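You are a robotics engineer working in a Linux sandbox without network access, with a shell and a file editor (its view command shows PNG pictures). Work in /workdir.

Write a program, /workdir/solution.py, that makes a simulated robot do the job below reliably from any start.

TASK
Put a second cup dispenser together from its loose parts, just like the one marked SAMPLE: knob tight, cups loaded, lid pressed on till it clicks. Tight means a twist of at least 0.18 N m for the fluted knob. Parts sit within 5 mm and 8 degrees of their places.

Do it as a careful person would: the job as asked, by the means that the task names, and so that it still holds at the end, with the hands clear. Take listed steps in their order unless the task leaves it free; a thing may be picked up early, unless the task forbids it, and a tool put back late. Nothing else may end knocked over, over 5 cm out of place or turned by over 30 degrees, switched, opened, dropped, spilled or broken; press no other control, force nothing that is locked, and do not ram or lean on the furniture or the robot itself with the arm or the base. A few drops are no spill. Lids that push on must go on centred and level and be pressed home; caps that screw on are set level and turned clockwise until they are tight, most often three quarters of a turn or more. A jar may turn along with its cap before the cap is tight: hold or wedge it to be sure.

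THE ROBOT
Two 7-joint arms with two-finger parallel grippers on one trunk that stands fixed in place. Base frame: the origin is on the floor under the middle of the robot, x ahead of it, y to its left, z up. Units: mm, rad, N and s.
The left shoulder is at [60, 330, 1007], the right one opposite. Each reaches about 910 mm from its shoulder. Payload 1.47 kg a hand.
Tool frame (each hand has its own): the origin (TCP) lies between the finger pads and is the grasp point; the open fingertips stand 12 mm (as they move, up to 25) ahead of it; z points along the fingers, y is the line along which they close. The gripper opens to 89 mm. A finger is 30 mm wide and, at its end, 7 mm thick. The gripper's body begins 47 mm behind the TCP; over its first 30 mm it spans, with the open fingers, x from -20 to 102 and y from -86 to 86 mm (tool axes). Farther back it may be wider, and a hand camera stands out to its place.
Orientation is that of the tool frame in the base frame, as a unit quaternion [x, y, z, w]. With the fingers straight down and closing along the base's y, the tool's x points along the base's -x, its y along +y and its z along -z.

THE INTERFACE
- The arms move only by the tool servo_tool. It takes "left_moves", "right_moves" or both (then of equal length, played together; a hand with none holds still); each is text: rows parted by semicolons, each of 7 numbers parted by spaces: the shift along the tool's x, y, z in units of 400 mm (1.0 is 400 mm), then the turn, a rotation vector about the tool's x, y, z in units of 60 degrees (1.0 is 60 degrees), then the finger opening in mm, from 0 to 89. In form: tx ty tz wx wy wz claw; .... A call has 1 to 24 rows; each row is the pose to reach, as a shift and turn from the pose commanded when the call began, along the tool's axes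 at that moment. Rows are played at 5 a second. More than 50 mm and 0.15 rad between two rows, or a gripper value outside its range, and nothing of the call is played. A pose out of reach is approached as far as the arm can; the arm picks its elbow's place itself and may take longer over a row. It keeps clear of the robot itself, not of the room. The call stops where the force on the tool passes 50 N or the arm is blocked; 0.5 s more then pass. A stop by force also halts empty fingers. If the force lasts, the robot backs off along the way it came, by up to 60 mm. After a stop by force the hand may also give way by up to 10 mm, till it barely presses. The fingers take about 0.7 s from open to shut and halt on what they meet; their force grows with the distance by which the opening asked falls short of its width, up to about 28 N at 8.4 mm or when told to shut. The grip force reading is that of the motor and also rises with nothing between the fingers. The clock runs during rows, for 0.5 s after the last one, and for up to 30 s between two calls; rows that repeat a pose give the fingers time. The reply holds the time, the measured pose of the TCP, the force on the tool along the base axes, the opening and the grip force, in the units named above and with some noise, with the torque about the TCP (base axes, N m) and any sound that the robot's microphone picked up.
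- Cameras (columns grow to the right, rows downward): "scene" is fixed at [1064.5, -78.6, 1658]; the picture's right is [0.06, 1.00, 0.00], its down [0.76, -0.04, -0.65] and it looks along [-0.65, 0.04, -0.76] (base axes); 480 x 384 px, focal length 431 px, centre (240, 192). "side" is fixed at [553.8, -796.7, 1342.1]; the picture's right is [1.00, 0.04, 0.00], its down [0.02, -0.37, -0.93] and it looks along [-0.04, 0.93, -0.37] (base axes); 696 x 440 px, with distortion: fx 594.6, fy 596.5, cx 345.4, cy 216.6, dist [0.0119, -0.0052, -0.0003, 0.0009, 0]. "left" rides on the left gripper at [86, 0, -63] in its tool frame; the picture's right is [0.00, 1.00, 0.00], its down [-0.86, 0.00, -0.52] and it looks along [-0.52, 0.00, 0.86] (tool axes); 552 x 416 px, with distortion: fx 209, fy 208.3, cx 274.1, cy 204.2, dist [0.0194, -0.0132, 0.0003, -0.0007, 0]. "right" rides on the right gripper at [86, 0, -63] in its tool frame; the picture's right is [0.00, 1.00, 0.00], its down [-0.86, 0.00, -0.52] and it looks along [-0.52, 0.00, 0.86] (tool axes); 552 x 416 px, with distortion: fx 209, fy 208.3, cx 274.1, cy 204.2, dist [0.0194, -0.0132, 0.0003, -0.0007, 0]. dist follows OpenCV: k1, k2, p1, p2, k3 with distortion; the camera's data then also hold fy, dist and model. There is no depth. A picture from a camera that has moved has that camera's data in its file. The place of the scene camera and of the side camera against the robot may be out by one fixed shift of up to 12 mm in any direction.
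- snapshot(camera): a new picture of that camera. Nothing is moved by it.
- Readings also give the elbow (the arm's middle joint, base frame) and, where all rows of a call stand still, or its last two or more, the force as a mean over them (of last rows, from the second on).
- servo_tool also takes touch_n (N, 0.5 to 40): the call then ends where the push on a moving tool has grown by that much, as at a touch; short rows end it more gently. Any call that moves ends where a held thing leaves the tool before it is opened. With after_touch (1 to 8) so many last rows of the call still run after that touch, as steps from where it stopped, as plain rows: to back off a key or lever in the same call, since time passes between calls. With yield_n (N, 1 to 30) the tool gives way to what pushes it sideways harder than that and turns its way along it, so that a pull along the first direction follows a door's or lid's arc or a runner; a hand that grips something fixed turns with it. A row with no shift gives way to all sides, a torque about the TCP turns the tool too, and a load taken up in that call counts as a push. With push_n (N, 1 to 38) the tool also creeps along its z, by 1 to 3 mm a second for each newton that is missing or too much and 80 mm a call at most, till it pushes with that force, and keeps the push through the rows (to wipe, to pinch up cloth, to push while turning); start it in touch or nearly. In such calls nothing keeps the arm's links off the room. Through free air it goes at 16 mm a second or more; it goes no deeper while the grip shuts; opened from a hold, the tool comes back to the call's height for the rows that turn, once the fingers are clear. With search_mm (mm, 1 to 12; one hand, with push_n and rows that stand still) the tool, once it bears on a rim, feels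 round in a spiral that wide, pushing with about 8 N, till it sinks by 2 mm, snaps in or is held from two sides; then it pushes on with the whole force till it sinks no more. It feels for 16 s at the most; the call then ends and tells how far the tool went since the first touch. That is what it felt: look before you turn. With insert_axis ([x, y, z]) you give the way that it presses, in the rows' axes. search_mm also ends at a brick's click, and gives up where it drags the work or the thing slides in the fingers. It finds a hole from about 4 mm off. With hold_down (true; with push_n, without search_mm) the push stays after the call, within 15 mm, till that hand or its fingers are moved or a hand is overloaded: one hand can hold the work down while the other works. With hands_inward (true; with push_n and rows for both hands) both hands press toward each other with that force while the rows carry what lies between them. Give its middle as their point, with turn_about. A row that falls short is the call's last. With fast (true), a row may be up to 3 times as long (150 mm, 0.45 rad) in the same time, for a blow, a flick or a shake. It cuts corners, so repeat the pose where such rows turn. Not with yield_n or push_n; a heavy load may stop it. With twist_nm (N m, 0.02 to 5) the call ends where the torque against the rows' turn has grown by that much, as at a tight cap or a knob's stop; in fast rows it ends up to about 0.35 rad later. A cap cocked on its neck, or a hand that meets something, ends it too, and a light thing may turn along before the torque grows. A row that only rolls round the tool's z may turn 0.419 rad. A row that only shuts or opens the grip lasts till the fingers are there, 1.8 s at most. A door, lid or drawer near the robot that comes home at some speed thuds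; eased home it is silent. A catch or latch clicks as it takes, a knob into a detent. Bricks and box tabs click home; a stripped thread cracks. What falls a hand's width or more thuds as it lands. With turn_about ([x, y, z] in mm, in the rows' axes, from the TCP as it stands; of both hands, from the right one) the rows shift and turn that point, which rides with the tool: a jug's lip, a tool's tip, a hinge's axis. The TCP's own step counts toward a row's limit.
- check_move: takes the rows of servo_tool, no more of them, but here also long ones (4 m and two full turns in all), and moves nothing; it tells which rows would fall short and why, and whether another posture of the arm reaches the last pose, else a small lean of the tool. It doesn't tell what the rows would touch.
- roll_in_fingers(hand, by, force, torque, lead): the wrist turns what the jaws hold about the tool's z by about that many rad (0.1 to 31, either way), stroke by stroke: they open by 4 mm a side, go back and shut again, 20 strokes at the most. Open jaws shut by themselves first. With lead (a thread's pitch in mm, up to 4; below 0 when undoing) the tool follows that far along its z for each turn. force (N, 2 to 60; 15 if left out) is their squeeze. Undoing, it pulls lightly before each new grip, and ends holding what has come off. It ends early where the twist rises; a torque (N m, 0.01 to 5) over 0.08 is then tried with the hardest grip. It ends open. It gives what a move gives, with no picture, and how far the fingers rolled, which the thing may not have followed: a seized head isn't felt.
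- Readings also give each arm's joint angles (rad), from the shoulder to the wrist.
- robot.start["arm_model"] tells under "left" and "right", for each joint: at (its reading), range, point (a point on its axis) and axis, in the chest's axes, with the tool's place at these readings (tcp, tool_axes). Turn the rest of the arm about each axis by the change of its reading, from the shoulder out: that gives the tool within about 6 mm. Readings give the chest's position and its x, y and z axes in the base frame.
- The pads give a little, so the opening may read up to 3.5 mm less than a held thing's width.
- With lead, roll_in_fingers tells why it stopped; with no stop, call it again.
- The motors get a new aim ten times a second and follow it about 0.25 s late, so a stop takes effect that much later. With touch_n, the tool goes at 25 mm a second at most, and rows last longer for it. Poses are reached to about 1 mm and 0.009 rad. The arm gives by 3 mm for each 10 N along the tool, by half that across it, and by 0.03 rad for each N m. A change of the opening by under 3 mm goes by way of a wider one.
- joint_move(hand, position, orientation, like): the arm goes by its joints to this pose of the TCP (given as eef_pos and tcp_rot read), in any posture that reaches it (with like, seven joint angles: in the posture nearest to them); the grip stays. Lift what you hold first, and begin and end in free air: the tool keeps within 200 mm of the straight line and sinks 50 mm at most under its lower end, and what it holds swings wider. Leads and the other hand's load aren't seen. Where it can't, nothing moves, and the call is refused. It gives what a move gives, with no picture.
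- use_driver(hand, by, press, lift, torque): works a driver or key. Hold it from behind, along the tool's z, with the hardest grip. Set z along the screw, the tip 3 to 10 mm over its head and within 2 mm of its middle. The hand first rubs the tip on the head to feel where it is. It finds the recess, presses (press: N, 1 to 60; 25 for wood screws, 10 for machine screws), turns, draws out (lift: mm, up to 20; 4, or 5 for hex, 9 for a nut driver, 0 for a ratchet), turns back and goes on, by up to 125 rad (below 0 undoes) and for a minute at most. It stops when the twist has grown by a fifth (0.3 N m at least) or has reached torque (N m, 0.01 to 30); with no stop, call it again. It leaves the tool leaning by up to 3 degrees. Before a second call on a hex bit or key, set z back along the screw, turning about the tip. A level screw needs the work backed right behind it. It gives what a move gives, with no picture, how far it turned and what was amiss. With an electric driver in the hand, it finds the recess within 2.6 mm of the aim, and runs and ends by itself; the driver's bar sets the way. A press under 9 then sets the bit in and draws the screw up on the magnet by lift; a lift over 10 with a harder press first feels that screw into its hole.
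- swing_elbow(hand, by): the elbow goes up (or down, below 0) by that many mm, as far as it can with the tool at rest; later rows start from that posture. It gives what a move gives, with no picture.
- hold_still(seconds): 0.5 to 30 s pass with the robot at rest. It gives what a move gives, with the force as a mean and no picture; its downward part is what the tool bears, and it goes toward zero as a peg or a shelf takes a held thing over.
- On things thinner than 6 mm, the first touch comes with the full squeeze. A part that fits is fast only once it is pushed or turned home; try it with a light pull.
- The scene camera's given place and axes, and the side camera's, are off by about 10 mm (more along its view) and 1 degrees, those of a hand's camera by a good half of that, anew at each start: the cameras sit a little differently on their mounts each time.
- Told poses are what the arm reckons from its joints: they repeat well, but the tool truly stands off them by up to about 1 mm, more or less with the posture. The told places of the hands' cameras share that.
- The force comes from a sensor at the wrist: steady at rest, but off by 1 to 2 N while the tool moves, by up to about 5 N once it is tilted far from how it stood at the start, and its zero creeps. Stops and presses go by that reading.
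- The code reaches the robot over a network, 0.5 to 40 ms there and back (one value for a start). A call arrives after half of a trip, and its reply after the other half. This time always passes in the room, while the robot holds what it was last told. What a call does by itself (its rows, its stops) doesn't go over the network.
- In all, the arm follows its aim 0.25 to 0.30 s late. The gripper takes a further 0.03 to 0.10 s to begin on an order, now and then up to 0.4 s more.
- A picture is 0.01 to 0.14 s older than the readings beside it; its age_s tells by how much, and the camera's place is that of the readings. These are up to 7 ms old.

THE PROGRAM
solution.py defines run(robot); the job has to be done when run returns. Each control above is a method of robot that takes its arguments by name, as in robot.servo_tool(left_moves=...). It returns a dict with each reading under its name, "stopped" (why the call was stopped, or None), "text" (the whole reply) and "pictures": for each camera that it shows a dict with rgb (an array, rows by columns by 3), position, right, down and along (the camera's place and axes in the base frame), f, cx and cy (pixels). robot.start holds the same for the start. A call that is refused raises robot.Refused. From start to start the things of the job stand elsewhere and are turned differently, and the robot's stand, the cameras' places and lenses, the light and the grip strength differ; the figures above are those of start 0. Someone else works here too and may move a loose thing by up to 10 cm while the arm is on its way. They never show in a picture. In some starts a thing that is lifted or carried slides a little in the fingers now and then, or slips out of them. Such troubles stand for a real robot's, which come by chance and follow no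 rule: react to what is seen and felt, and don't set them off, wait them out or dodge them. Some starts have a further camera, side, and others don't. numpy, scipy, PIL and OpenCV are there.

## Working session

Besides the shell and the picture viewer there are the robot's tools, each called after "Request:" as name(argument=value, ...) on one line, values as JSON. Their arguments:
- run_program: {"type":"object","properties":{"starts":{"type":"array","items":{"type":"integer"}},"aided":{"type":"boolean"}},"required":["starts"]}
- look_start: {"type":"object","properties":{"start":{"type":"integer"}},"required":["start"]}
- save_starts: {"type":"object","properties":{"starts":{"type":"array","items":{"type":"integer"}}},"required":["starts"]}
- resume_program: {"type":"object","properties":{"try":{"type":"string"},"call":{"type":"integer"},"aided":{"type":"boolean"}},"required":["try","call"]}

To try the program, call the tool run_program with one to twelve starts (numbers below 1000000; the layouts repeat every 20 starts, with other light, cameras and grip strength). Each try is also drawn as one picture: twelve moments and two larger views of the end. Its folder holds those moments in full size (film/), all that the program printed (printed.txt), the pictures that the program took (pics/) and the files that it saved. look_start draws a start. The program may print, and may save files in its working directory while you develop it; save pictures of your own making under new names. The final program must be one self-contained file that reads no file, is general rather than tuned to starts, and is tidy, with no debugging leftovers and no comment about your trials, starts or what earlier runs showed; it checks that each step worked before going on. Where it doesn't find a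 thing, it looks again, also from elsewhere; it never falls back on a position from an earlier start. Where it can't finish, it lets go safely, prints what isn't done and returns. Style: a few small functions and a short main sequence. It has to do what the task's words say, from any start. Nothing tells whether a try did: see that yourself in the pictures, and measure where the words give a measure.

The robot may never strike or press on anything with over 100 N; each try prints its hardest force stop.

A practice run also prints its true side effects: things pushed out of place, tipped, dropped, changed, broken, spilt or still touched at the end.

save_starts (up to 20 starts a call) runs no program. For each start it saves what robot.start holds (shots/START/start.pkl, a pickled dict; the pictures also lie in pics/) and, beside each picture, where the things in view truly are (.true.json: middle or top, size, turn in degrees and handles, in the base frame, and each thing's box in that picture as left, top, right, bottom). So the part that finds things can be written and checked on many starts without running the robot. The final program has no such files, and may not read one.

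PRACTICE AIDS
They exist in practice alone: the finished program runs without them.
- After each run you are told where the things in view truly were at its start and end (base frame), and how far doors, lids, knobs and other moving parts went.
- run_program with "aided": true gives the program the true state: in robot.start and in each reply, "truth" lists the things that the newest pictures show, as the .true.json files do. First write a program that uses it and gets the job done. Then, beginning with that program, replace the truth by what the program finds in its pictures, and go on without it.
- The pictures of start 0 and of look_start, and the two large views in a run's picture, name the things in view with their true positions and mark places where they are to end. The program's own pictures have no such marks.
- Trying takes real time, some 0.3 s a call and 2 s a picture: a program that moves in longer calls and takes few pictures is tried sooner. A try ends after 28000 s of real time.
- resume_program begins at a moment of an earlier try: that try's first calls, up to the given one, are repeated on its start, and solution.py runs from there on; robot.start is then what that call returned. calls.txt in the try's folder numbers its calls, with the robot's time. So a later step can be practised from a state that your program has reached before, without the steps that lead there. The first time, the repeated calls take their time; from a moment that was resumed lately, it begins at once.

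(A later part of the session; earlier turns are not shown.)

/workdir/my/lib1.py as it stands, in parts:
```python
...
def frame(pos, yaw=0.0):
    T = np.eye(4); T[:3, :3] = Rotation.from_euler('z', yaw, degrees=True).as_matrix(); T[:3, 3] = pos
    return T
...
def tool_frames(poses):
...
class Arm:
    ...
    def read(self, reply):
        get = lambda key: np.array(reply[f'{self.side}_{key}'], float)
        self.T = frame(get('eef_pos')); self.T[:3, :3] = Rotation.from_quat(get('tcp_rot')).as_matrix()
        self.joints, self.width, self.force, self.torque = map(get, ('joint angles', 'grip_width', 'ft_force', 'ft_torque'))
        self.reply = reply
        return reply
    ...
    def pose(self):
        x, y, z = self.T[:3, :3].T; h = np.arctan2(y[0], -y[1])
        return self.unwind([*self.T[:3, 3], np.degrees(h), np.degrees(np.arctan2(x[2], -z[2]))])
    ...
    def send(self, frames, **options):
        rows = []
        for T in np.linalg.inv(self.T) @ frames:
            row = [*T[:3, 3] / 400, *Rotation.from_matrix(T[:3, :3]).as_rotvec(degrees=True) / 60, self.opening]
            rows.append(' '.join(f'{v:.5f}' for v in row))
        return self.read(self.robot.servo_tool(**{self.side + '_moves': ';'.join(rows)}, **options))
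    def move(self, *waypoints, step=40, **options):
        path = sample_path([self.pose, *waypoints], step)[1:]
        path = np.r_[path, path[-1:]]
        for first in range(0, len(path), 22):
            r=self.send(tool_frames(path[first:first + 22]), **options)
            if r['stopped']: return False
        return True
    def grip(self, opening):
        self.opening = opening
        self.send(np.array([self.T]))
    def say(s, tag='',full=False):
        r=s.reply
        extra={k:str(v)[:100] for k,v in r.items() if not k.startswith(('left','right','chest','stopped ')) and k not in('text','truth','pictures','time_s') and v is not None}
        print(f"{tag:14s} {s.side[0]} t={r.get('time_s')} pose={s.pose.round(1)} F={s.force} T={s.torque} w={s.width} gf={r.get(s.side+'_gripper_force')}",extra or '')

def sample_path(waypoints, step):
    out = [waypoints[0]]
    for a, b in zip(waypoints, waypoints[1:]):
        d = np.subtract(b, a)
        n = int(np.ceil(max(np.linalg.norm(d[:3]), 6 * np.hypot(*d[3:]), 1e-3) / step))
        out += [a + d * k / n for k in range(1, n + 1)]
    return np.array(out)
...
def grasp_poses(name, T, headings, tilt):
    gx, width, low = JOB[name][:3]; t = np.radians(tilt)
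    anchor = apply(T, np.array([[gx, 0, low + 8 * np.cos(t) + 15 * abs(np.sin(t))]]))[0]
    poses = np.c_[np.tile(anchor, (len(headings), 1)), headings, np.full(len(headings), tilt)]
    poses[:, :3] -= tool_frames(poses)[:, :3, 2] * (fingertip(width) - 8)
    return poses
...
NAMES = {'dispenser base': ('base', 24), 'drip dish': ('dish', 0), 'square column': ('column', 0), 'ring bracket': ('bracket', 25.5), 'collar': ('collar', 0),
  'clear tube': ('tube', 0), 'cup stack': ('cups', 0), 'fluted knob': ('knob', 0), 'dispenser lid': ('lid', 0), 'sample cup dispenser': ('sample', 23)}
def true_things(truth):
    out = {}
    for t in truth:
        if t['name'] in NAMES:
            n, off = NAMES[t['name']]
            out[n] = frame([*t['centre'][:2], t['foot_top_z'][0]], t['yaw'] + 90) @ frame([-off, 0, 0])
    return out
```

View /workdir/my/a.png

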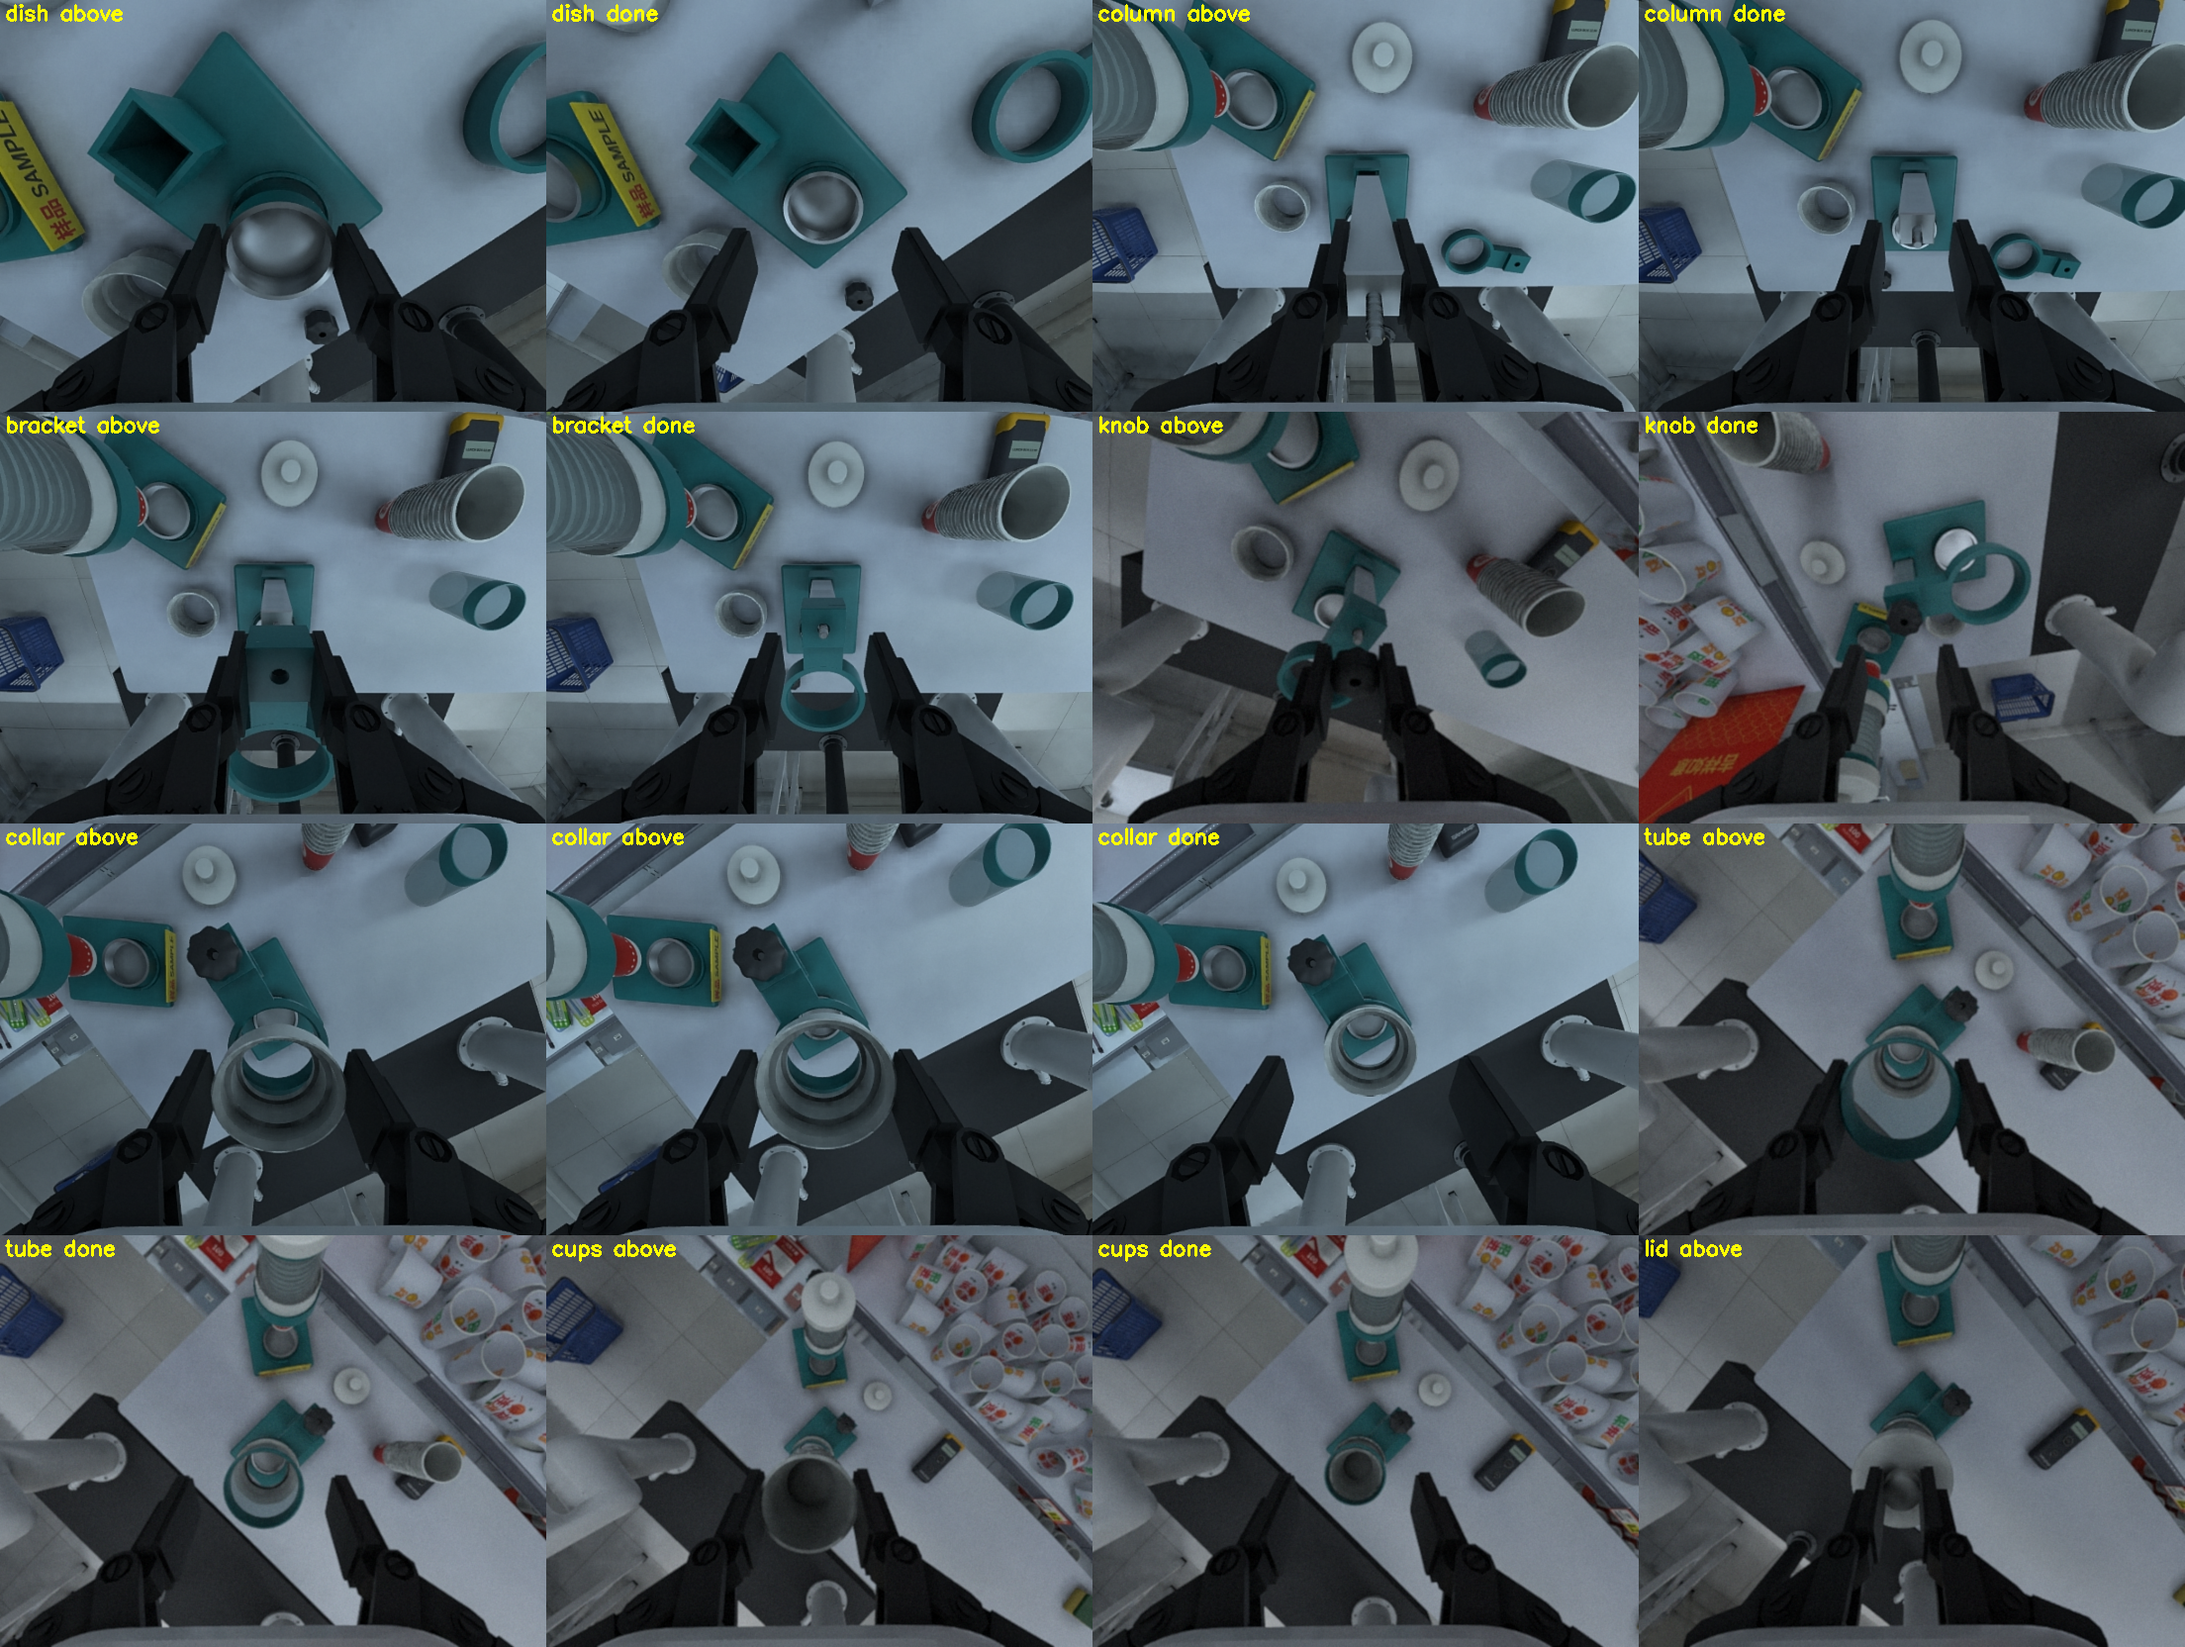

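```bash
cd /workdir && cat > my/e5.py <<'E'
import time
np.set_printoptions(suppress=True)
def show(truth,names):
    print('      ',' | '.join(f"{t['name']} {t['centre']} {t['yaw']} {t['tilt']} {t['foot_top_z']}" for t in truth if NAMES.get(t['name'],[0])[0] in names))
def run(robot):
    t0=time.time()
    arm=Arm(robot,'right')
    robot.snapshot(camera='scene')
    things=true_things(robot.hold_still(seconds=0.5)['truth'])
    arm.grip(42); K=frame([448,40,1073.0])
    hs=np.arange(90,-31,-7.5)
    for k in range(30):
        P=grasp_poses('knob',K,hs,10)
        arm.send(tool_frames(sample_path([arm.pose,P[0]],40)[1::3].tolist()+[P[0]]*2),fast=True) 
        arm.grip(0); a=arm.force.copy(),arm.torque.copy()
        arm.send(tool_frames(P[1:]),twist_nm=0.12); print(k,round(time.time()-t0),a); arm.say('stroke'); show(arm.reply['truth'],['knob','base'])
        if arm.reply['stopped']: print(arm.reply['text']); break
        K[2,3]-=1/3; arm.grip(42)
    h=arm.pose[3]
    for k in range(16):
        arm.send(tool_frames(grasp_poses('knob',K,[h-2*k-2]*3,10))); arm.say('tight'); show(arm.reply['truth'],['knob','base','bracket'])
    arm.grip(42); show(arm.reply['truth'],['knob','base','bracket'])
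E
cat my/lib1.py my/e5.py > solution.py
```

```text
(no output)
```

Request:
resume_program(try="005_start14", call=77, aided=true)

```text
start 14: the program ran to its end; ended at 140 s after 23 calls; force stops 0; side effects: none; picture: runs/007_start14/film.png
truly, at the start (base frame, mm): dispenser base middle [400.0, 40.0, 930.0], turned -90.0 degrees; drip dish middle [304.0, 204.0, 909.0], turned -63.0 degrees; square column middle [453.0, -87.0, 981.0], turned -109.0 degrees; ring bracket middle [314.0, -139.0, 912.0], turned 170.0 degrees; collar middle [404.0, 152.0, 917.0], turned -81.0 degrees; clear tube middle [430.0, -215.0, 937.0], turned 64.0 degrees; cup stack middle [528.0, -106.0, 968.0], turned 64.0 degrees; fluted knob middle [274.0, 89.0, 908.0], turned 44.0 degrees; dispenser lid middle [572.0, 23.0, 915.0], turned -107.0 degrees; scanner power key middle [535.0, -180.0, 924.0], slid to -0.0 (shut 0.0, open 2.0); sample cup dispenser middle [544.0, 184.0, 1031.0], turned -35.0 degrees; scan key middle [567.0, -180.0, 924.0], slid to -0.0 (shut 0.0, open 2.0); pocket scanner middle [566.0, -180.0, 912.0], turned -90.0 degrees; orange print paper cup middle [734.0, -181.0, 931.0], turned -160.0 degrees; coin print paper cup middle [737.0, -98.0, 939.0], turned -15.0 degrees; blank ticket holder middle [690.0, -12.0, 885.0], slid to 0.0 (shut 0.0, open 1533.0)
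truly, at the end (base frame, mm): dispenser base middle [398.0, 42.0, 930.0], turned -94.0 degrees; drip dish middle [375.0, 43.0, 925.0], turned -78.0 degrees; square column middle [446.0, 39.0, 997.0], turned -94.0 degrees; ring bracket middle [400.0, 42.0, 1054.0], turned -94.0 degrees; collar middle [404.0, 152.0, 917.0], turned -81.0 degrees; clear tube middle [430.0, -215.0, 937.0], turned 64.0 degrees; cup stack middle [528.0, -106.0, 968.0], turned 64.0 degrees; fluted knob middle [501.0, 78.0, 911.0], turned 4.0 degrees; dispenser lid middle [572.0, 23.0, 915.0], turned -107.0 degrees; sample cup dispenser middle [544.0, 184.0, 1031.0], turned -35.0 degrees; scanner power key middle [535.0, -180.0, 924.0], slid to -0.0 (shut 0.0, open 2.0); scan key middle [567.0, -180.0, 924.0], slid to -0.0 (shut 0.0, open 2.0); pocket scanner middle [566.0, -180.0, 912.0], turned -90.0 degrees; blank ticket holder middle [690.0, -12.0, 885.0], slid to 0.0 (shut 0.0, open 1533.0); coin print paper cup middle [749.0, -19.0, 939.0], turned -132.0 degrees; coin print paper cup middle [759.0, 83.0, 931.0], turned -127.0 degrees
truly, parts that move: scanner power key slides from 0 (shut) to 2 (open) mm: -0 at the start, -0 to -0 on the way, -0 at the end; scan key slides from 0 (shut) to 2 (open) mm: -0 at the start, -0 to -0 on the way, -0 at the end; blank ticket holder slides from 0 (shut) to 1533 (open) mm: 0 at the start, 0 to 0 on the way, 0 at the end
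0.0] -94.0 0 [900.0, 961.0] | ring bracket [400.0, 42.0, 1054.0] -94.0 1 [1041.0, 1067.0] | fluted knob [448.0, 40.0, 1090.0] 27.0 1 [1081.0, 1098.0]
tight          r t=132.5 pose=[ 446.4   37.2 1101.9   67.7    9.9] F=[ 0.1 -0.2  0.2] T=[0.02 0.03 0.  ] w=27.9 gf=27.6 
       dispenser base [398.0, 42.0, 930.0] -94.0 0 [900.0, 961.0] | ring bracket [400.0, 42.0, 1054.0] -94.0 1 [1041.0, 1067.0] | fluted knob [447.0, 40.0, 1090.0] 25.0 0 [1081.0, 1098.0]
tight          r t=133.6 pose=[ 446.8   38.  1102.4   65.9   10.1] F=[-0.1 -0.4  0.1] T=[0.04 0.   0.  ] w=27.9 gf=28.0 
       dispenser base [398.0, 42.0, 930.0] -94.0 0 [900.0, 961.0] | ring bracket [400.0, 42.0, 1054.0] -94.0 1 [1041.0, 1067.0] | fluted knob [448.0, 41.0, 1090.0] 23.0 0 [1081.0, 1099.0]
tight          r t=134.8 pose=[ 447.3   36.9 1102.3   63.9   10.1] F=[-0.1 -0.3 -0.2] T=[ 0.04  0.   -0.01] w=27.9 gf=27.8 
       dispenser base [398.0, 42.0, 930.0] -94.0 0 [900.0, 961.0] | ring bracket [400.0, 42.0, 1054.0] -94.0 1 [1041.0, 1067.0] | fluted knob [448.0, 40.0, 1090.0] 21.0 0 [1081.0, 1099.0]
tight          r t=135.9 pose=[ 446.6   37.5 1101.3   61.9   10.1] F=[ 0.1 -0.1  0.1] T=[0.   0.02 0.  ] w=27.9 gf=28.2 
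       dispenser base [398.0, 42.0, 930.0] -94.0 0 [900.0, 961.0] | ring bracket [400.0, 42.0, 1054.0] -94.0 1 [1041.0, 1067.0] | fluted knob [448.0, 40.0, 1089.0] 19.0 0 [1080.0, 1098.0]
tight          r t=137.0 pose=[ 446.6   37.5 1102.2   59.9   10. ] F=[ 0.  -0.1 -0.2] T=[0.   0.01 0.01] w=27.9 gf=27.8 
       dispenser base [398.0, 42.0, 930.0] -94.0 0 [900.0, 961.0] | ring bracket [400.0, 42.0, 1054.0] -94.0 1 [1041.0, 1067.0] | fluted knob [448.0, 40.0, 1090.0] 17.0 1 [1081.0, 1099.0]
tight          r t=138.1 pose=[ 447.1   37.1 1102.1   57.9   10.1] F=[-0.1 -0.2  0.1] T=[0.02 0.   0.  ] w=27.9 gf=27.0 
       dispenser base [398.0, 42.0, 930.0] -94.0 0 [900.0, 961.0] | ring bracket [400.0, 42.0, 1054.0] -94.0 1 [1041.0, 1067.0] | fluted knob [448.0, 40.0, 1090.0] 15.0 0 [1081.0, 1099.0]
tight          r t=139.2 pose=[ 445.4   38.1 1102.2   55.6    9.7] F=[ 0.  -0.2  0.1] T=[0.01 0.01 0.01] w=27.9 gf=28.2 
       dispenser base [398.0, 42.0, 930.0] -94.0 0 [900.0, 961.0] | ring bracket [400.0, 42.0, 1054.0] -94.0 1 [1041.0, 1067.0] | fluted knob [447.0, 41.0, 1090.0] 13.0 1 [1081.0, 1098.0]
       dispenser base [398.0, 42.0, 930.0] -94.0 0 [900.0, 961.0] | ring bracket [400.0, 42.0, 1054.0] -94.0 1 [1041.0, 1067.0] | fluted knob [502.0, 78.0, 910.0] 4.0 6 [899.0, 920.0]
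```

```bash
cd /workdir && sed -e "s/dispenser base \[400.0, 40.0, 930.0\] -90.0 0 \[900.0, 961.0\] | //; s/array//g" runs/007_start14/printed.txt | grep -v "^left\|^chest" | cut -c1-230 | awk 'NR<10 || NR>38'
```

```text
0 10 (([ 0.6, -0.3,  0. ]), ([0.01, 0.02, 0.03]))
stroke         r t=121.3 pose=[ 447.6   36.9 1095.1   87.9    9.6] F=[-1.5 -1.1  2.4] T=[0.01 0.09 0.  ] w=27.9 gf=27.8 {'stopped': 'stopped in row 2 (right hand): the torque grew by the amount asked; the commanded pose is now the
       dispenser base [398.0, 42.0, 930.0] -94.0 0 [900.0, 961.0] | fluted knob [448.0, 40.0, 1083.0] 45.0 0 [1074.0, 1091.0]
time_s: 121.3
right_eef_pos: [447.6, 36.9, 1095.1]
right_tcp_rot: [0.718, 0.691, 0.057, -0.062]
right_ft_force: [-1.5, -1.1, 2.4]
right_ft_torque: [0.01, 0.09, 0.0]
right_grip_width: 27.9
tight          r t=135.9 pose=[ 446.6   37.5 1101.3   61.9   10.1] F=[ 0.1 -0.1  0.1] T=[0.   0.02 0.  ] w=27.9 gf=28.2 
       dispenser base [398.0, 42.0, 930.0] -94.0 0 [900.0, 961.0] | ring bracket [400.0, 42.0, 1054.0] -94.0 1 [1041.0, 1067.0] | fluted knob [448.0, 40.0, 1089.0] 19.0 0 [1080.0, 1098.0]
tight          r t=137.0 pose=[ 446.6   37.5 1102.2   59.9   10. ] F=[ 0.  -0.1 -0.2] T=[0.   0.01 0.01] w=27.9 gf=27.8 
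       dispenser base [398.0, 42.0, 930.0] -94.0 0 [900.0, 961.0] | ring bracket [400.0, 42.0, 1054.0] -94.0 1 [1041.0, 1067.0] | fluted knob [448.0, 40.0, 1090.0] 17.0 1 [1081.0, 1099.0]
tight          r t=138.1 pose=[ 447.1   37.1 1102.1   57.9   10.1] F=[-0.1 -0.2  0.1] T=[0.02 0.   0.  ] w=27.9 gf=27.0 
       dispenser base [398.0, 42.0, 930.0] -94.0 0 [900.0, 961.0] | ring bracket [400.0, 42.0, 1054.0] -94.0 1 [1041.0, 1067.0] | fluted knob [448.0, 40.0, 1090.0] 15.0 0 [1081.0, 1099.0]
tight          r t=139.2 pose=[ 445.4   38.1 1102.2   55.6    9.7] F=[ 0.  -0.2  0.1] T=[0.01 0.01 0.01] w=27.9 gf=28.2 
       dispenser base [398.0, 42.0, 930.0] -94.0 0 [900.0, 961.0] | ring bracket [400.0, 42.0, 1054.0] -94.0 1 [1041.0, 1067.0] | fluted knob [447.0, 41.0, 1090.0] 13.0 1 [1081.0, 1098.0]
       dispenser base [398.0, 42.0, 930.0] -94.0 0 [900.0, 961.0] | ring bracket [400.0, 42.0, 1054.0] -94.0 1 [1041.0, 1067.0] | fluted knob [502.0, 78.0, 910.0] 4.0 6 [899.0, 920.0]
```

```bash
cd /workdir && sed -e "s/array//g" runs/007_start14/printed.txt | grep -v "^left\|^chest" | cut -c1-250 | sed -n 10,28p; cat runs/007_start14/calls.txt | tail -24 | head -9
```

```text
right_gripper_force: 27.8
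right_joint angles: [0.08, 0.129, 0.675, 1.583, 0.045, 1.346, -0.794]
right_elbow: [136.1, -291.0, 1292.1]
right joints allow a turn about the tool's z of: [3.84, -2.269]
stopped in row 2 (right hand): the torque grew by the amount asked; the commanded pose is now the measured one
tight          r t=122.4 pose=[ 447.9   36.7 1101.1   85.8    9.7] F=[0.1 0.  0. ] T=[-0.02  0.02  0.  ] w=27.9 gf=27.7 
       dispenser base [398.0, 42.0, 930.0] -94.0 0 [900.0, 961.0] | ring bracket [400.0, 42.0, 1054.0] -94.0 1 [1041.0, 1067.0] | fluted knob [448.0, 40.0, 1089.0] 43.0 1 [1080.0, 1097.0]
tight          r t=123.5 pose=[ 447.7   37.2 1101.8   84.4   10.1] F=[-0.1  0.   0. ] T=[-0.03 -0.01 -0.01] w=27.9 gf=28.1 
       dispenser base [398.0, 42.0, 930.0] -94.0 0 [900.0, 961.0] | ring bracket [400.0, 42.0, 1054.0] -94.0 1 [1041.0, 1067.0] | fluted knob [448.0, 40.0, 1090.0] 41.0 0 [1081.0, 1098.0]
tight          r t=124.7 pose=[ 447.8   37.2 1102.    81.6    9.9] F=[ 0.2 -0.1 -0.1] T=[0.   0.04 0.  ] w=27.9 gf=28.1 
       dispenser base [398.0, 42.0, 930.0] -94.0 0 [900.0, 961.0] | ring bracket [400.0, 42.0, 1054.0] -94.0 1 [1041.0, 1067.0] | fluted knob [448.0, 40.0, 1090.0] 39.0 1 [1081.0, 1099.0]
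tight          r t=125.8 pose=[ 447.5   37.1 1101.7   79.8    9.9] F=[ 0.1 -0.1 -0.2] T=[0.01 0.03 0.  ] w=27.9 gf=28.2 
       dispenser base [398.0, 42.0, 930.0] -94.0 0 [900.0, 961.0] | ring bracket [400.0, 42.0, 1054.0] -94.0 1 [1041.0, 1067.0] | fluted knob [448.0, 40.0, 1090.0] 37.0 1 [1081.0, 1098.0]
tight          r t=126.9 pose=[ 447.6   37.3 1103.    78.    10.1] F=[ 0.  -0.2 -0.1] T=[0.01 0.01 0.  ] w=27.9 gf=27.7 
       dispenser base [398.0, 42.0, 930.0] -94.0 0 [900.0, 961.0] | ring bracket [400.0, 42.0, 1054.0] -94.0 1 [1041.0, 1067.0] | fluted knob [448.0, 40.0, 1091.0] 35.0 1 [1082.0, 1099.0]
tight          r t=128.0 pose=[ 446.9   36.6 1101.3   75.6   10.1] F=[0.1 0.  0. ] T=[-0.01  0.03  0.  ] w=27.9 gf=27.7 
       dispenser base [398.0, 42.0, 930.0] -94.0 0 [900.0, 961.0] | ring bracket [400.0, 42.0, 1054.0] -94.0 1 [1041.0, 1067.0] | fluted knob [448.0, 39.0, 1089.0] 33.0 1 [1080.0, 1098.0]
tight          r t=129.2 pose=[ 446.8   38.4 1102.5   73.9   10.1] F=[ 0.1 -0.2  0. ] T=[0.03 0.02 0.  ] w=27.9 gf=27.9 
       dispenser base [398.0, 42.0, 930.0] -94.0 0 [900.0, 961.0] | ring bracket [400.0, 42.0, 1054.0] -94.0 1 [1041.0, 1067.0] | fluted knob [448.0, 41.0, 1090.0] 31.0 1 [1081.0, 1099.0]
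77 115.2 s servo_tool
78 115.3 s snapshot
79 116.3 s hold_still
80 117.6 s servo_tool
81 119.3 s servo_tool
82 120.5 s servo_tool
83 121.3 s servo_tool
84 122.4 s servo_tool
85 123.5 s servo_tool
```

View /workdir/runs/007_start14/film.png

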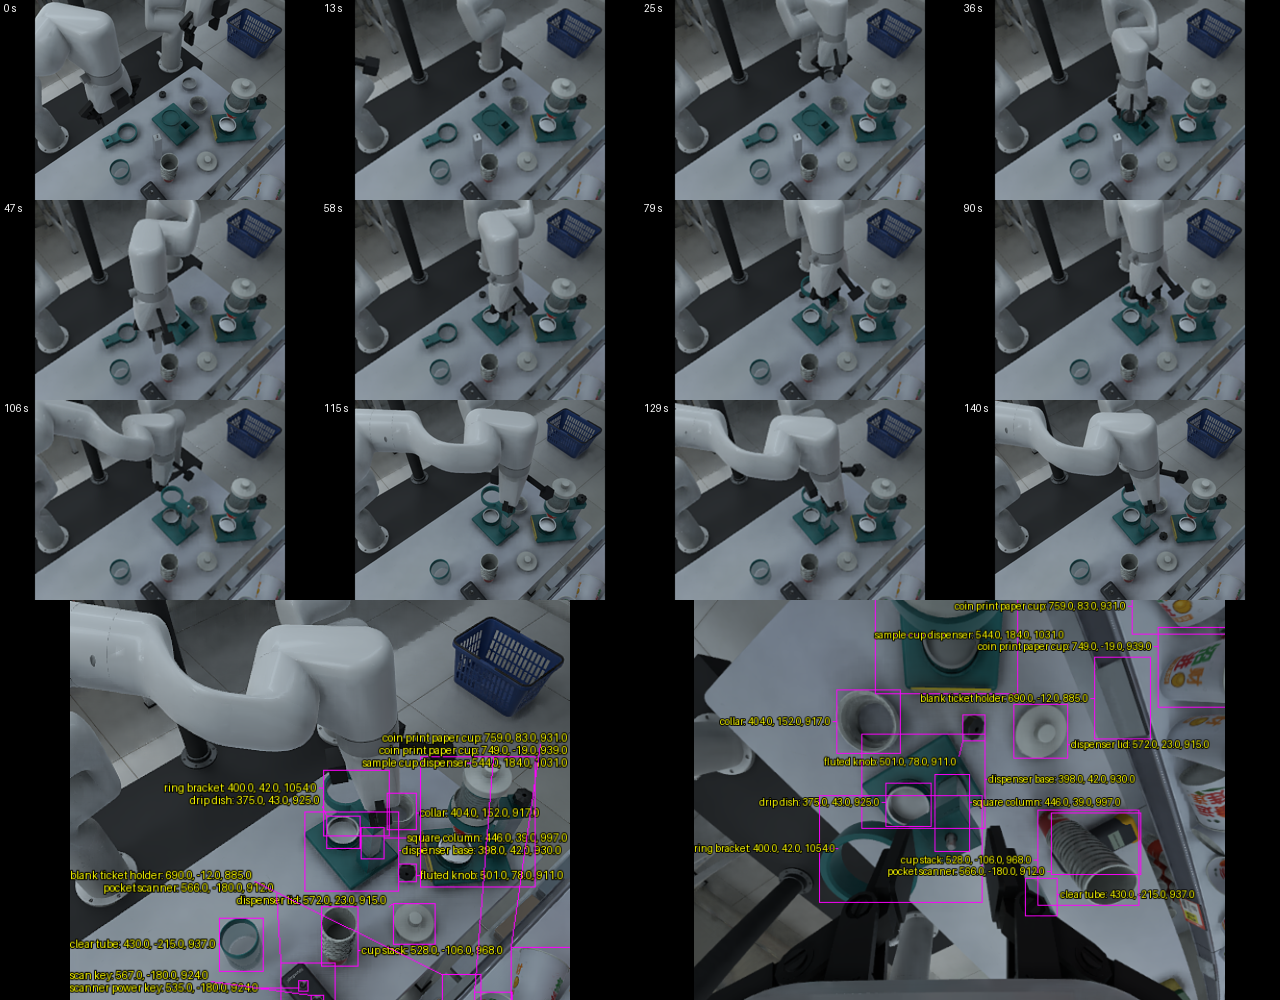

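```bash
cd /workdir && cat > my/e5.py <<'E'
import time
np.set_printoptions(suppress=True)
def show(truth,names):
    print('      ',' | '.join(f"{t['name']} {t['centre']} {t['yaw']} {t['tilt']} {t['foot_top_z']}" for t in truth if NAMES.get(t['name'],[0])[0] in names))
def run(robot):
    t0=time.time()
    arm=Arm(robot,'right'); arm.say('start')
    robot.snapshot(camera='scene')
    arm.read(robot.hold_still(seconds=0.5)); arm.say('hold')
    arm.grip(42); arm.say('open'); K=frame([448,40,1075.0])
    hs=np.arange(90,-31,-7.5)
    for k in range(30):
        P=grasp_poses('knob',K,hs,10)
        arm.move(P[0],step=48)
        if k<2: print(P[0]); arm.say('back')
        arm.grip(0)
        if k<2: arm.say('grip')
        arm.send(tool_frames(P[1:]),twist_nm=0.12); arm.say(f'stroke {k} {round(time.time()-t0)}'); show(arm.reply['truth'],['knob','base'])
        if arm.reply['stopped']: break
        K[2,3]-=1/3; arm.grip(42)
    if k<10: return
    h=arm.pose[3]
    for k in range(14):
        arm.send(tool_frames(grasp_poses('knob',K,[h-2*k-2]*3,10))); arm.say('tight'); show(arm.reply['truth'],['knob','base','bracket'])
    arm.grip(42); show(arm.reply['truth'],['knob','base','bracket'])
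E
cat my/lib1.py my/e5.py > solution.py
```

```text
(no output)
```

Request:
resume_program(try="005_start14", call=77, aided=true)

```text
start 14: the program ran to its end; ended at 323 s after 93 calls; force stops 0; side effects: none; picture: runs/008_start14/film.png
truly, at the start (base frame, mm): dispenser base middle [400.0, 40.0, 930.0], turned -90.0 degrees; drip dish middle [304.0, 204.0, 909.0], turned -63.0 degrees; square column middle [453.0, -87.0, 981.0], turned -109.0 degrees; ring bracket middle [314.0, -139.0, 912.0], turned 170.0 degrees; collar middle [404.0, 152.0, 917.0], turned -81.0 degrees; clear tube middle [430.0, -215.0, 937.0], turned 64.0 degrees; cup stack middle [528.0, -106.0, 968.0], turned 64.0 degrees; fluted knob middle [274.0, 89.0, 908.0], turned 44.0 degrees; dispenser lid middle [572.0, 23.0, 915.0], turned -107.0 degrees; scanner power key middle [535.0, -180.0, 924.0], slid to -0.0 (shut 0.0, open 2.0); sample cup dispenser middle [544.0, 184.0, 1031.0], turned -35.0 degrees; scan key middle [567.0, -180.0, 924.0], slid to -0.0 (shut 0.0, open 2.0); pocket scanner middle [566.0, -180.0, 912.0], turned -90.0 degrees; orange print paper cup middle [734.0, -181.0, 931.0], turned -160.0 degrees; coin print paper cup middle [737.0, -98.0, 939.0], turned -15.0 degrees; blank ticket holder middle [690.0, -12.0, 885.0], slid to 0.0 (shut 0.0, open 1533.0)
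truly, at the end (base frame, mm): dispenser base middle [400.0, 40.0, 930.0], turned -90.0 degrees; drip dish middle [377.0, 39.0, 925.0], turned -74.0 degrees; square column middle [448.0, 40.0, 997.0], turned -91.0 degrees; ring bracket middle [402.0, 40.0, 1055.0], turned -91.0 degrees; collar middle [404.0, 152.0, 917.0], turned -81.0 degrees; clear tube middle [430.0, -215.0, 937.0], turned 64.0 degrees; cup stack middle [528.0, -106.0, 968.0], turned 64.0 degrees; fluted knob middle [448.0, 40.0, 1075.0], turned 24.0 degrees; dispenser lid middle [572.0, 23.0, 915.0], turned -107.0 degrees; sample cup dispenser middle [544.0, 184.0, 1031.0], turned -35.0 degrees; scanner power key middle [535.0, -180.0, 924.0], slid to -0.0 (shut 0.0, open 2.0); scan key middle [567.0, -180.0, 924.0], slid to -0.0 (shut 0.0, open 2.0); pocket scanner middle [566.0, -180.0, 912.0], turned -90.0 degrees; blank ticket holder middle [690.0, -12.0, 885.0], slid to 0.0 (shut 0.0, open 1533.0); coin print paper cup middle [749.0, -19.0, 939.0], turned -132.0 degrees; coin print paper cup middle [759.0, 83.0, 931.0], turned -127.0 degrees
truly, parts that move: scanner power key slides from 0 (shut) to 2 (open) mm: -0 at the start, -0 to -0 on the way, -0 at the end; scan key slides from 0 (shut) to 2 (open) mm: -0 at the start, -0 to -0 on the way, -0 at the end; blank ticket holder slides from 0 (shut) to 1533 (open) mm: 0 at the start, 0 to 0 on the way, 0 at the end
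930.0] -90.0 0 [900.0, 961.0] | ring bracket [402.0, 40.0, 1055.0] -91.0 0 [1043.0, 1067.0] | fluted knob [448.0, 40.0, 1075.0] 37.0 0 [1067.0, 1084.0]
tight          r t=314.8 pose=[ 447.    37.6 1098.5   59.1    9.9] F=[ 0.2 -0.6  2.5] T=[0.06 0.04 0.11] w=26.4 gf=28.0 
       dispenser base [400.0, 40.0, 930.0] -90.0 0 [900.0, 961.0] | ring bracket [402.0, 40.0, 1055.0] -91.0 0 [1043.0, 1067.0] | fluted knob [448.0, 40.0, 1075.0] 35.0 0 [1067.0, 1084.0]
tight          r t=315.9 pose=[ 446.5   37.7 1098.3   56.4   10.4] F=[ 1.6 -1.2  4. ] T=[0.01 0.1  0.13] w=26.4 gf=27.4 
       dispenser base [400.0, 40.0, 930.0] -90.0 0 [900.0, 961.0] | ring bracket [401.0, 41.0, 1055.0] -91.0 0 [1043.0, 1067.0] | fluted knob [448.0, 40.0, 1075.0] 33.0 0 [1067.0, 1084.0]
tight          r t=317.0 pose=[ 446.4   37.6 1098.3   54.8   10.2] F=[2.2 0.8 3.4] T=[ 0.18 -0.01  0.17] w=26.4 gf=27.8 
       dispenser base [400.0, 40.0, 930.0] -90.0 0 [900.0, 961.0] | ring bracket [401.0, 40.0, 1055.0] -91.0 0 [1043.0, 1067.0] | fluted knob [448.0, 40.0, 1075.0] 31.0 0 [1067.0, 1084.0]
tight          r t=318.2 pose=[ 446.2   37.9 1098.3   52.6    9.9] F=[3.3 0.1 3.4] T=[ 0.14 -0.06  0.2 ] w=26.4 gf=27.7 
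       dispenser base [400.0, 40.0, 930.0] -90.0 0 [900.0, 961.0] | ring bracket [401.0, 40.0, 1055.0] -91.0 0 [1043.0, 1067.0] | fluted knob [447.0, 40.0, 1075.0] 29.0 0 [1067.0, 1084.0]
tight          r t=319.3 pose=[ 446.    37.7 1098.3   50.9   10. ] F=[3.1 0.1 4. ] T=[0.02 0.02 0.22] w=26.4 gf=27.7 
       dispenser base [400.0, 40.0, 930.0] -90.0 0 [900.0, 961.0] | ring bracket [401.0, 40.0, 1055.0] -91.0 0 [1042.0, 1067.0] | fluted knob [447.0, 40.0, 1075.0] 28.0 0 [1067.0, 1084.0]
tight          r t=320.4 pose=[ 445.5   37.6 1098.1   48.6   10.1] F=[ 3.1 -0.4  5.1] T=[0.07 0.09 0.21] w=26.0 gf=27.8 
       dispenser base [400.0, 40.0, 930.0] -90.0 0 [900.0, 961.0] | ring bracket [401.0, 40.0, 1055.0] -91.0 0 [1042.0, 1067.0] | fluted knob [447.0, 40.0, 1075.0] 26.0 0 [1067.0, 1084.0]
tight          r t=321.5 pose=[ 446.3   38.  1098.2   46.7    9.8] F=[ 0.9 -1.1  5.2] T=[0.16 0.07 0.22] w=26.0 gf=28.0 
       dispenser base [400.0, 40.0, 930.0] -90.0 0 [900.0, 961.0] | ring bracket [401.0, 41.0, 1055.0] -91.0 0 [1043.0, 1067.0] | fluted knob [448.0, 40.0, 1075.0] 24.0 0 [1067.0, 1084.0]
       dispenser base [400.0, 40.0, 930.0] -90.0 0 [900.0, 961.0] | ring bracket [402.0, 40.0, 1055.0] -91.0 0 [1043.0, 1067.0] | fluted knob [448.0, 40.0, 1075.0] 24.0 0 [1067.0, 1084.0]
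```

```bash
cd /workdir && sed -e "s/dispenser base \[400.0, 40.0, 930.0\] -90.0 0 \[900.0, 961.0\] | //; s/array//g" runs/008_start14/printed.txt | cut -c1-200 | awk 'NR<16 || NR>36'
```

```text
start          r t=115.2 pose=[ 448.3   40.2 1098.8   29.9    0.8] F=[-0.1 -1.1 11.6] T=[-0.03  0.03 -0.02] w=27.2 gf=27.8 {'arm_model': "{'left': {'at': [0.80111, -0.29932, -0.19984, 1.55579, -0.0616
hold           r t=116.3 pose=[ 448.3   40.2 1098.8   29.9    0.8] F=[-0.1 -1.1 11.7] T=[-0.04  0.04 -0.02] w=27.2 gf=28.2 
open           r t=117.6 pose=[ 448.2   39.9 1098.8   29.9    0.8] F=[ 0.1 -0.1  0. ] T=[0.01 0.03 0.  ] w=42.0 gf=0.0 
[ 448.           37.08000171 1104.04331791   90.           10.        ]
back           r t=119.9 pose=[ 447.7   37.5 1095.9   90.     9.8] F=[ 0.1 -0.2 -0.1] T=[0.01 0.03 0.02] w=42.0 gf=0.1 
grip           r t=121.0 pose=[ 447.6   37.5 1095.9   90.     9.8] F=[ 0.1 -0.1  0.2] T=[0.01 0.04 0.  ] w=27.9 gf=27.2 
stroke 0 17    r t=125.6 pose=[ 446.4   41.6 1102.7  -30.1    9.7] F=[-0.3 -0.2 -2.2] T=[0.06 0.05 0.01] w=27.9 gf=27.6 
       fluted knob [448.0, 41.0, 1088.0] -73.0 0 [1080.0, 1097.0]
[ 448.           37.08000171 1103.70998458   90.           10.        ]
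back           r t=130.4 pose=[ 447.5   37.2 1103.2   90.3    9.8] F=[-0.1 -0.1  0.1] T=[ 0.01 -0.01 -0.02] w=42.0 gf=0.0 
grip           r t=131.5 pose=[ 447.5   37.1 1103.4   90.3    9.8] F=[ 0.  -0.1  0.3] T=[ 0.01  0.   -0.01] w=27.2 gf=27.5 
stroke 1 33    r t=136.1 pose=[ 445.9   41.2 1103.3  -30.    10.1] F=[-0.1 -0.8 -0.2] T=[0.02 0.09 0.03] w=26.4 gf=27.9 
       fluted knob [448.0, 40.0, 1081.0] 171.0 0 [1072.0, 1089.0]
stroke 2 49    r t=146.2 pose=[ 445.6   40.4 1103.2  -30.    10.1] F=[ 0.  -0.2  0.3] T=[0.03 0.09 0.  ] w=27.9 gf=27.8 
       fluted knob [448.0, 40.0, 1081.0] 51.0 0 [1072.0, 1089.0]
       fluted knob [448.0, 40.0, 1077.0] 172.0 0 [1068.0, 1085.0]
stroke 14 245  r t=265.4 pose=[ 445.3   41.3 1099.3  -30.1   10.2] F=[ 0.4 -1.   0. ] T=[ 0.   -0.03  0.01] w=27.9 gf=27.9 
       fluted knob [448.0, 40.0, 1077.0] 52.0 0 [1068.0, 1085.0]
stroke 15 264  r t=276.3 pose=[ 445.7   41.3 1098.7  -29.9   10.1] F=[-0.2 -0.5  0. ] T=[0.02 0.03 0.  ] w=27.9 gf=28.2 
       fluted knob [448.0, 40.0, 1076.0] -67.0 0 [1068.0, 1085.0]
stroke 16 283  r t=286.8 pose=[ 446.1   41.4 1098.2  -29.8   10. ] F=[ 0.1 -1.8  0.3] T=[-0.15  0.01  0.01] w=26.4 gf=27.8 
       fluted knob [448.0, 41.0, 1076.0] 173.0 0 [1067.0, 1084.0]
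stroke 17 299  r t=297.3 pose=[ 445.8   40.8 1099.3  -30.    10. ] F=[ 0.6 -0.3  2.7] T=[0.22 0.   0.03] w=27.9 gf=27.8 
       fluted knob [448.0, 40.0, 1075.0] 53.0 0 [1067.0, 1084.0]
stroke 18 308  r t=304.3 pose=[ 447.4   37.4 1097.8   74.7    9.9] F=[ 0.3 -0.2  0.2] T=[ 0.06  0.04 -0.08] w=27.9 gf=27.8 {'stopped': 'stopped in row 3 (right hand): the torque grew by the amount ask
       fluted knob [448.0, 40.0, 1075.0] 39.0 0 [1067.0, 1084.0]
tight          r t=305.4 pose=[ 447.3   37.5 1097.8   73.4    9.9] F=[ 0.4 -0.3  0. ] T=[0.05 0.02 0.06] w=27.9 gf=27.5 
       ring bracket [402.0, 40.0, 1055.0] -91.0 0 [1043.0, 1067.0] | fluted knob [448.0, 40.0, 1075.0] 38.0 0 [1067.0, 1084.0]
tight          r t=307.3 pose=[ 446.7   37.1 1097.9   70.5   10.4] F=[0.7 0.  0. ] T=[0.06 0.06 0.07] w=27.6 gf=28.6 
       ring bracket [401.0, 40.0, 1055.0] -91.0 0 [1043.0, 1067.0] | fluted knob [448.0, 40.0, 1075.0] 38.0 0 [1067.0, 1084.0]
tight          r t=308.4 pose=[ 446.9   37.4 1098.    68.6    9.7] F=[ 0.5 -0.5 -0.3] T=[0.06 0.07 0.05] w=27.6 gf=28.3 
       ring bracket [401.0, 40.0, 1055.0] -91.0 0 [1043.0, 1067.0] | fluted knob [448.0, 40.0, 1076.0] 38.0 0 [1067.0, 1084.0]
tight          r t=309.5 pose=[ 446.8   37.6 1098.2   66.6   10.1] F=[-0.4 -0.3 -0.3] T=[0.07 0.11 0.01] w=27.2 gf=27.8 
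       ring bracket [401.0, 40.0, 1055.0] -91.0 0 [1043.0, 1067.0] | fluted knob [448.0, 40.0, 1076.0] 38.0 0 [1067.0, 1084.0]
tight          r t=310.7 pose=[ 447.2   37.2 1098.4   64.4    9.9] F=[-0.5 -0.4 -0.7] T=[ 0.05  0.04 -0.04] w=26.8 gf=28.3 
       ring bracket [402.0, 39.0, 1055.0] -90.0 0 [1043.0, 1068.0] | fluted knob [448.0, 40.0, 1076.0] 39.0 0 [1067.0, 1084.0]
tight          r t=311.8 pose=[ 446.4   36.8 1098.7   62.9    9.9] F=[ 1.2 -0.7 -0.1] T=[ 0.09  0.03 -0.03] w=26.4 gf=28.1 
       ring bracket [401.0, 39.0, 1055.0] -90.0 0 [1043.0, 1068.0] | fluted knob [447.0, 39.0, 1076.0] 38.0 0 [1067.0, 1084.0]
tight          r t=313.7 pose=[ 447.2   37.6 1098.5   60.8    9.9] F=[-0.1 -0.9  1.5] T=[0.04 0.04 0.09] w=26.4 gf=27.6 
       ring bracket [402.0, 40.0, 1055.0] -91.0 0 [1043.0, 1067.0] | fluted knob [448.0, 40.0, 1075.0] 37.0 0 [1067.0, 1084.0]
tight          r t=314.8 pose=[ 447.    37.6 1098.5   59.1    9.9] F=[ 0.2 -0.6  2.5] T=[0.06 0.04 0.11] w=26.4 gf=28.0 
       ring bracket [402.0, 40.0, 1055.0] -91.0 0 [1043.0, 1067.0] | fluted knob [448.0, 40.0, 1075.0] 35.0 0 [1067.0, 1084.0]
tight          r t=315.9 pose=[ 446.5   37.7 1098.3   56.4   10.4] F=[ 1.6 -1.2  4. ] T=[0.01 0.1  0.13] w=26.4 gf=27.4 
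       ring bracket [401.0, 41.0, 1055.0] -91.0 0 [1043.0, 1067.0] | fluted knob [448.0, 40.0, 1075.0] 33.0 0 [1067.0, 1084.0]
tight          r t=317.0 pose=[ 446.4   37.6 1098.3   54.8   10.2] F=[2.2 0.8 3.4] T=[ 0.18 -0.01  0.17] w=26.4 gf=27.8 
       ring bracket [401.0, 40.0, 1055.0] -91.0 0 [1043.0, 1067.0] | fluted knob [448.0, 40.0, 1075.0] 31.0 0 [1067.0, 1084.0]
tight          r t=318.2 pose=[ 446.2   37.9 1098.3   52.6    9.9] F=[3.3 0.1 3.4] T=[ 0.14 -0.06  0.2 ] w=26.4 gf=27.7 
       ring bracket [401.0, 40.0, 1055.0] -91.0 0 [1043.0, 1067.0] | fluted knob [447.0, 40.0, 1075.0] 29.0 0 [1067.0, 1084.0]
tight          r t=319.3 pose=[ 446.    37.7 1098.3   50.9   10. ] F=[3.1 0.1 4. ] T=[0.02 0.02 0.22] w=26.4 gf=27.7 
       ring bracket [401.0, 40.0, 1055.0] -91.0 0 [1042.0, 1067.0] | fluted knob [447.0, 40.0, 1075.0] 28.0 0 [1067.0, 1084.0]
tight          r t=320.4 pose=[ 445.5   37.6 1098.1   48.6   10.1] F=[ 3.1 -0.4  5.1] T=[0.07 0.09 0.21] w=26.0 gf=27.8 
       ring bracket [401.0, 40.0, 1055.0] -91.0 0 [1042.0, 1067.0] | fluted knob [447.0, 40.0, 1075.0] 26.0 0 [1067.0, 1084.0]
tight          r t=321.5 pose=[ 446.3   38.  1098.2   46.7    9.8] F=[ 0.9 -1.1  5.2] T=[0.16 0.07 0.22] w=26.0 gf=28.0 
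       ring bracket [401.0, 41.0, 1055.0] -91.0 0 [1043.0, 1067.0] | fluted knob [448.0, 40.0, 1075.0] 24.0 0 [1067.0, 1084.0]
       ring bracket [402.0, 40.0, 1055.0] -91.0 0 [1043.0, 1067.0] | fluted knob [448.0, 40.0, 1075.0] 24.0 0 [1067.0, 1084.0]
```

```bash
cd /workdir; tail -3 runs/008_start14/calls.txt; cat > my/e5.py <<'E'
np.set_printoptions(suppress=True)
def show(truth,names):
    return ' | '.join(f"{t['name'][-5:]} {t['centre']} {t['yaw']} {t['tilt']}" for t in truth if NAMES.get(t['name'],[0])[0] in names)
def run(robot):
    arm=Arm(robot,'right'); arm.opening=42
    robot.snapshot(camera='scene')
    K=frame([448,40,1069.0])
    for rep in range(2):
        arm.move(grasp_poses('knob',K,[90],10)[0]); arm.move(grasp_poses('knob',K,[90],10)[0]); arm.grip(0)
        for k in range(1,26):
            ref=arm.T; arm.T=tool_frames(grasp_poses('knob',K,[90-3*k+3],10))[0]
            arm.send(tool_frames(grasp_poses('knob',K,[90-3*k]*3,10))); print(arm.pose[3].round(1),arm.force,arm.torque,arm.width,arm.reply.get('heard',''),show(arm.reply['truth'],['knob','base']))
        arm.grip(42); print('open',show(arm.reply['truth'],['knob','base','bracket']))
E
cat my/lib1.py my/e5.py > solution.py
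```

```text
168 320.4 s servo_tool
169 321.5 s servo_tool
170 322.9 s servo_tool
```

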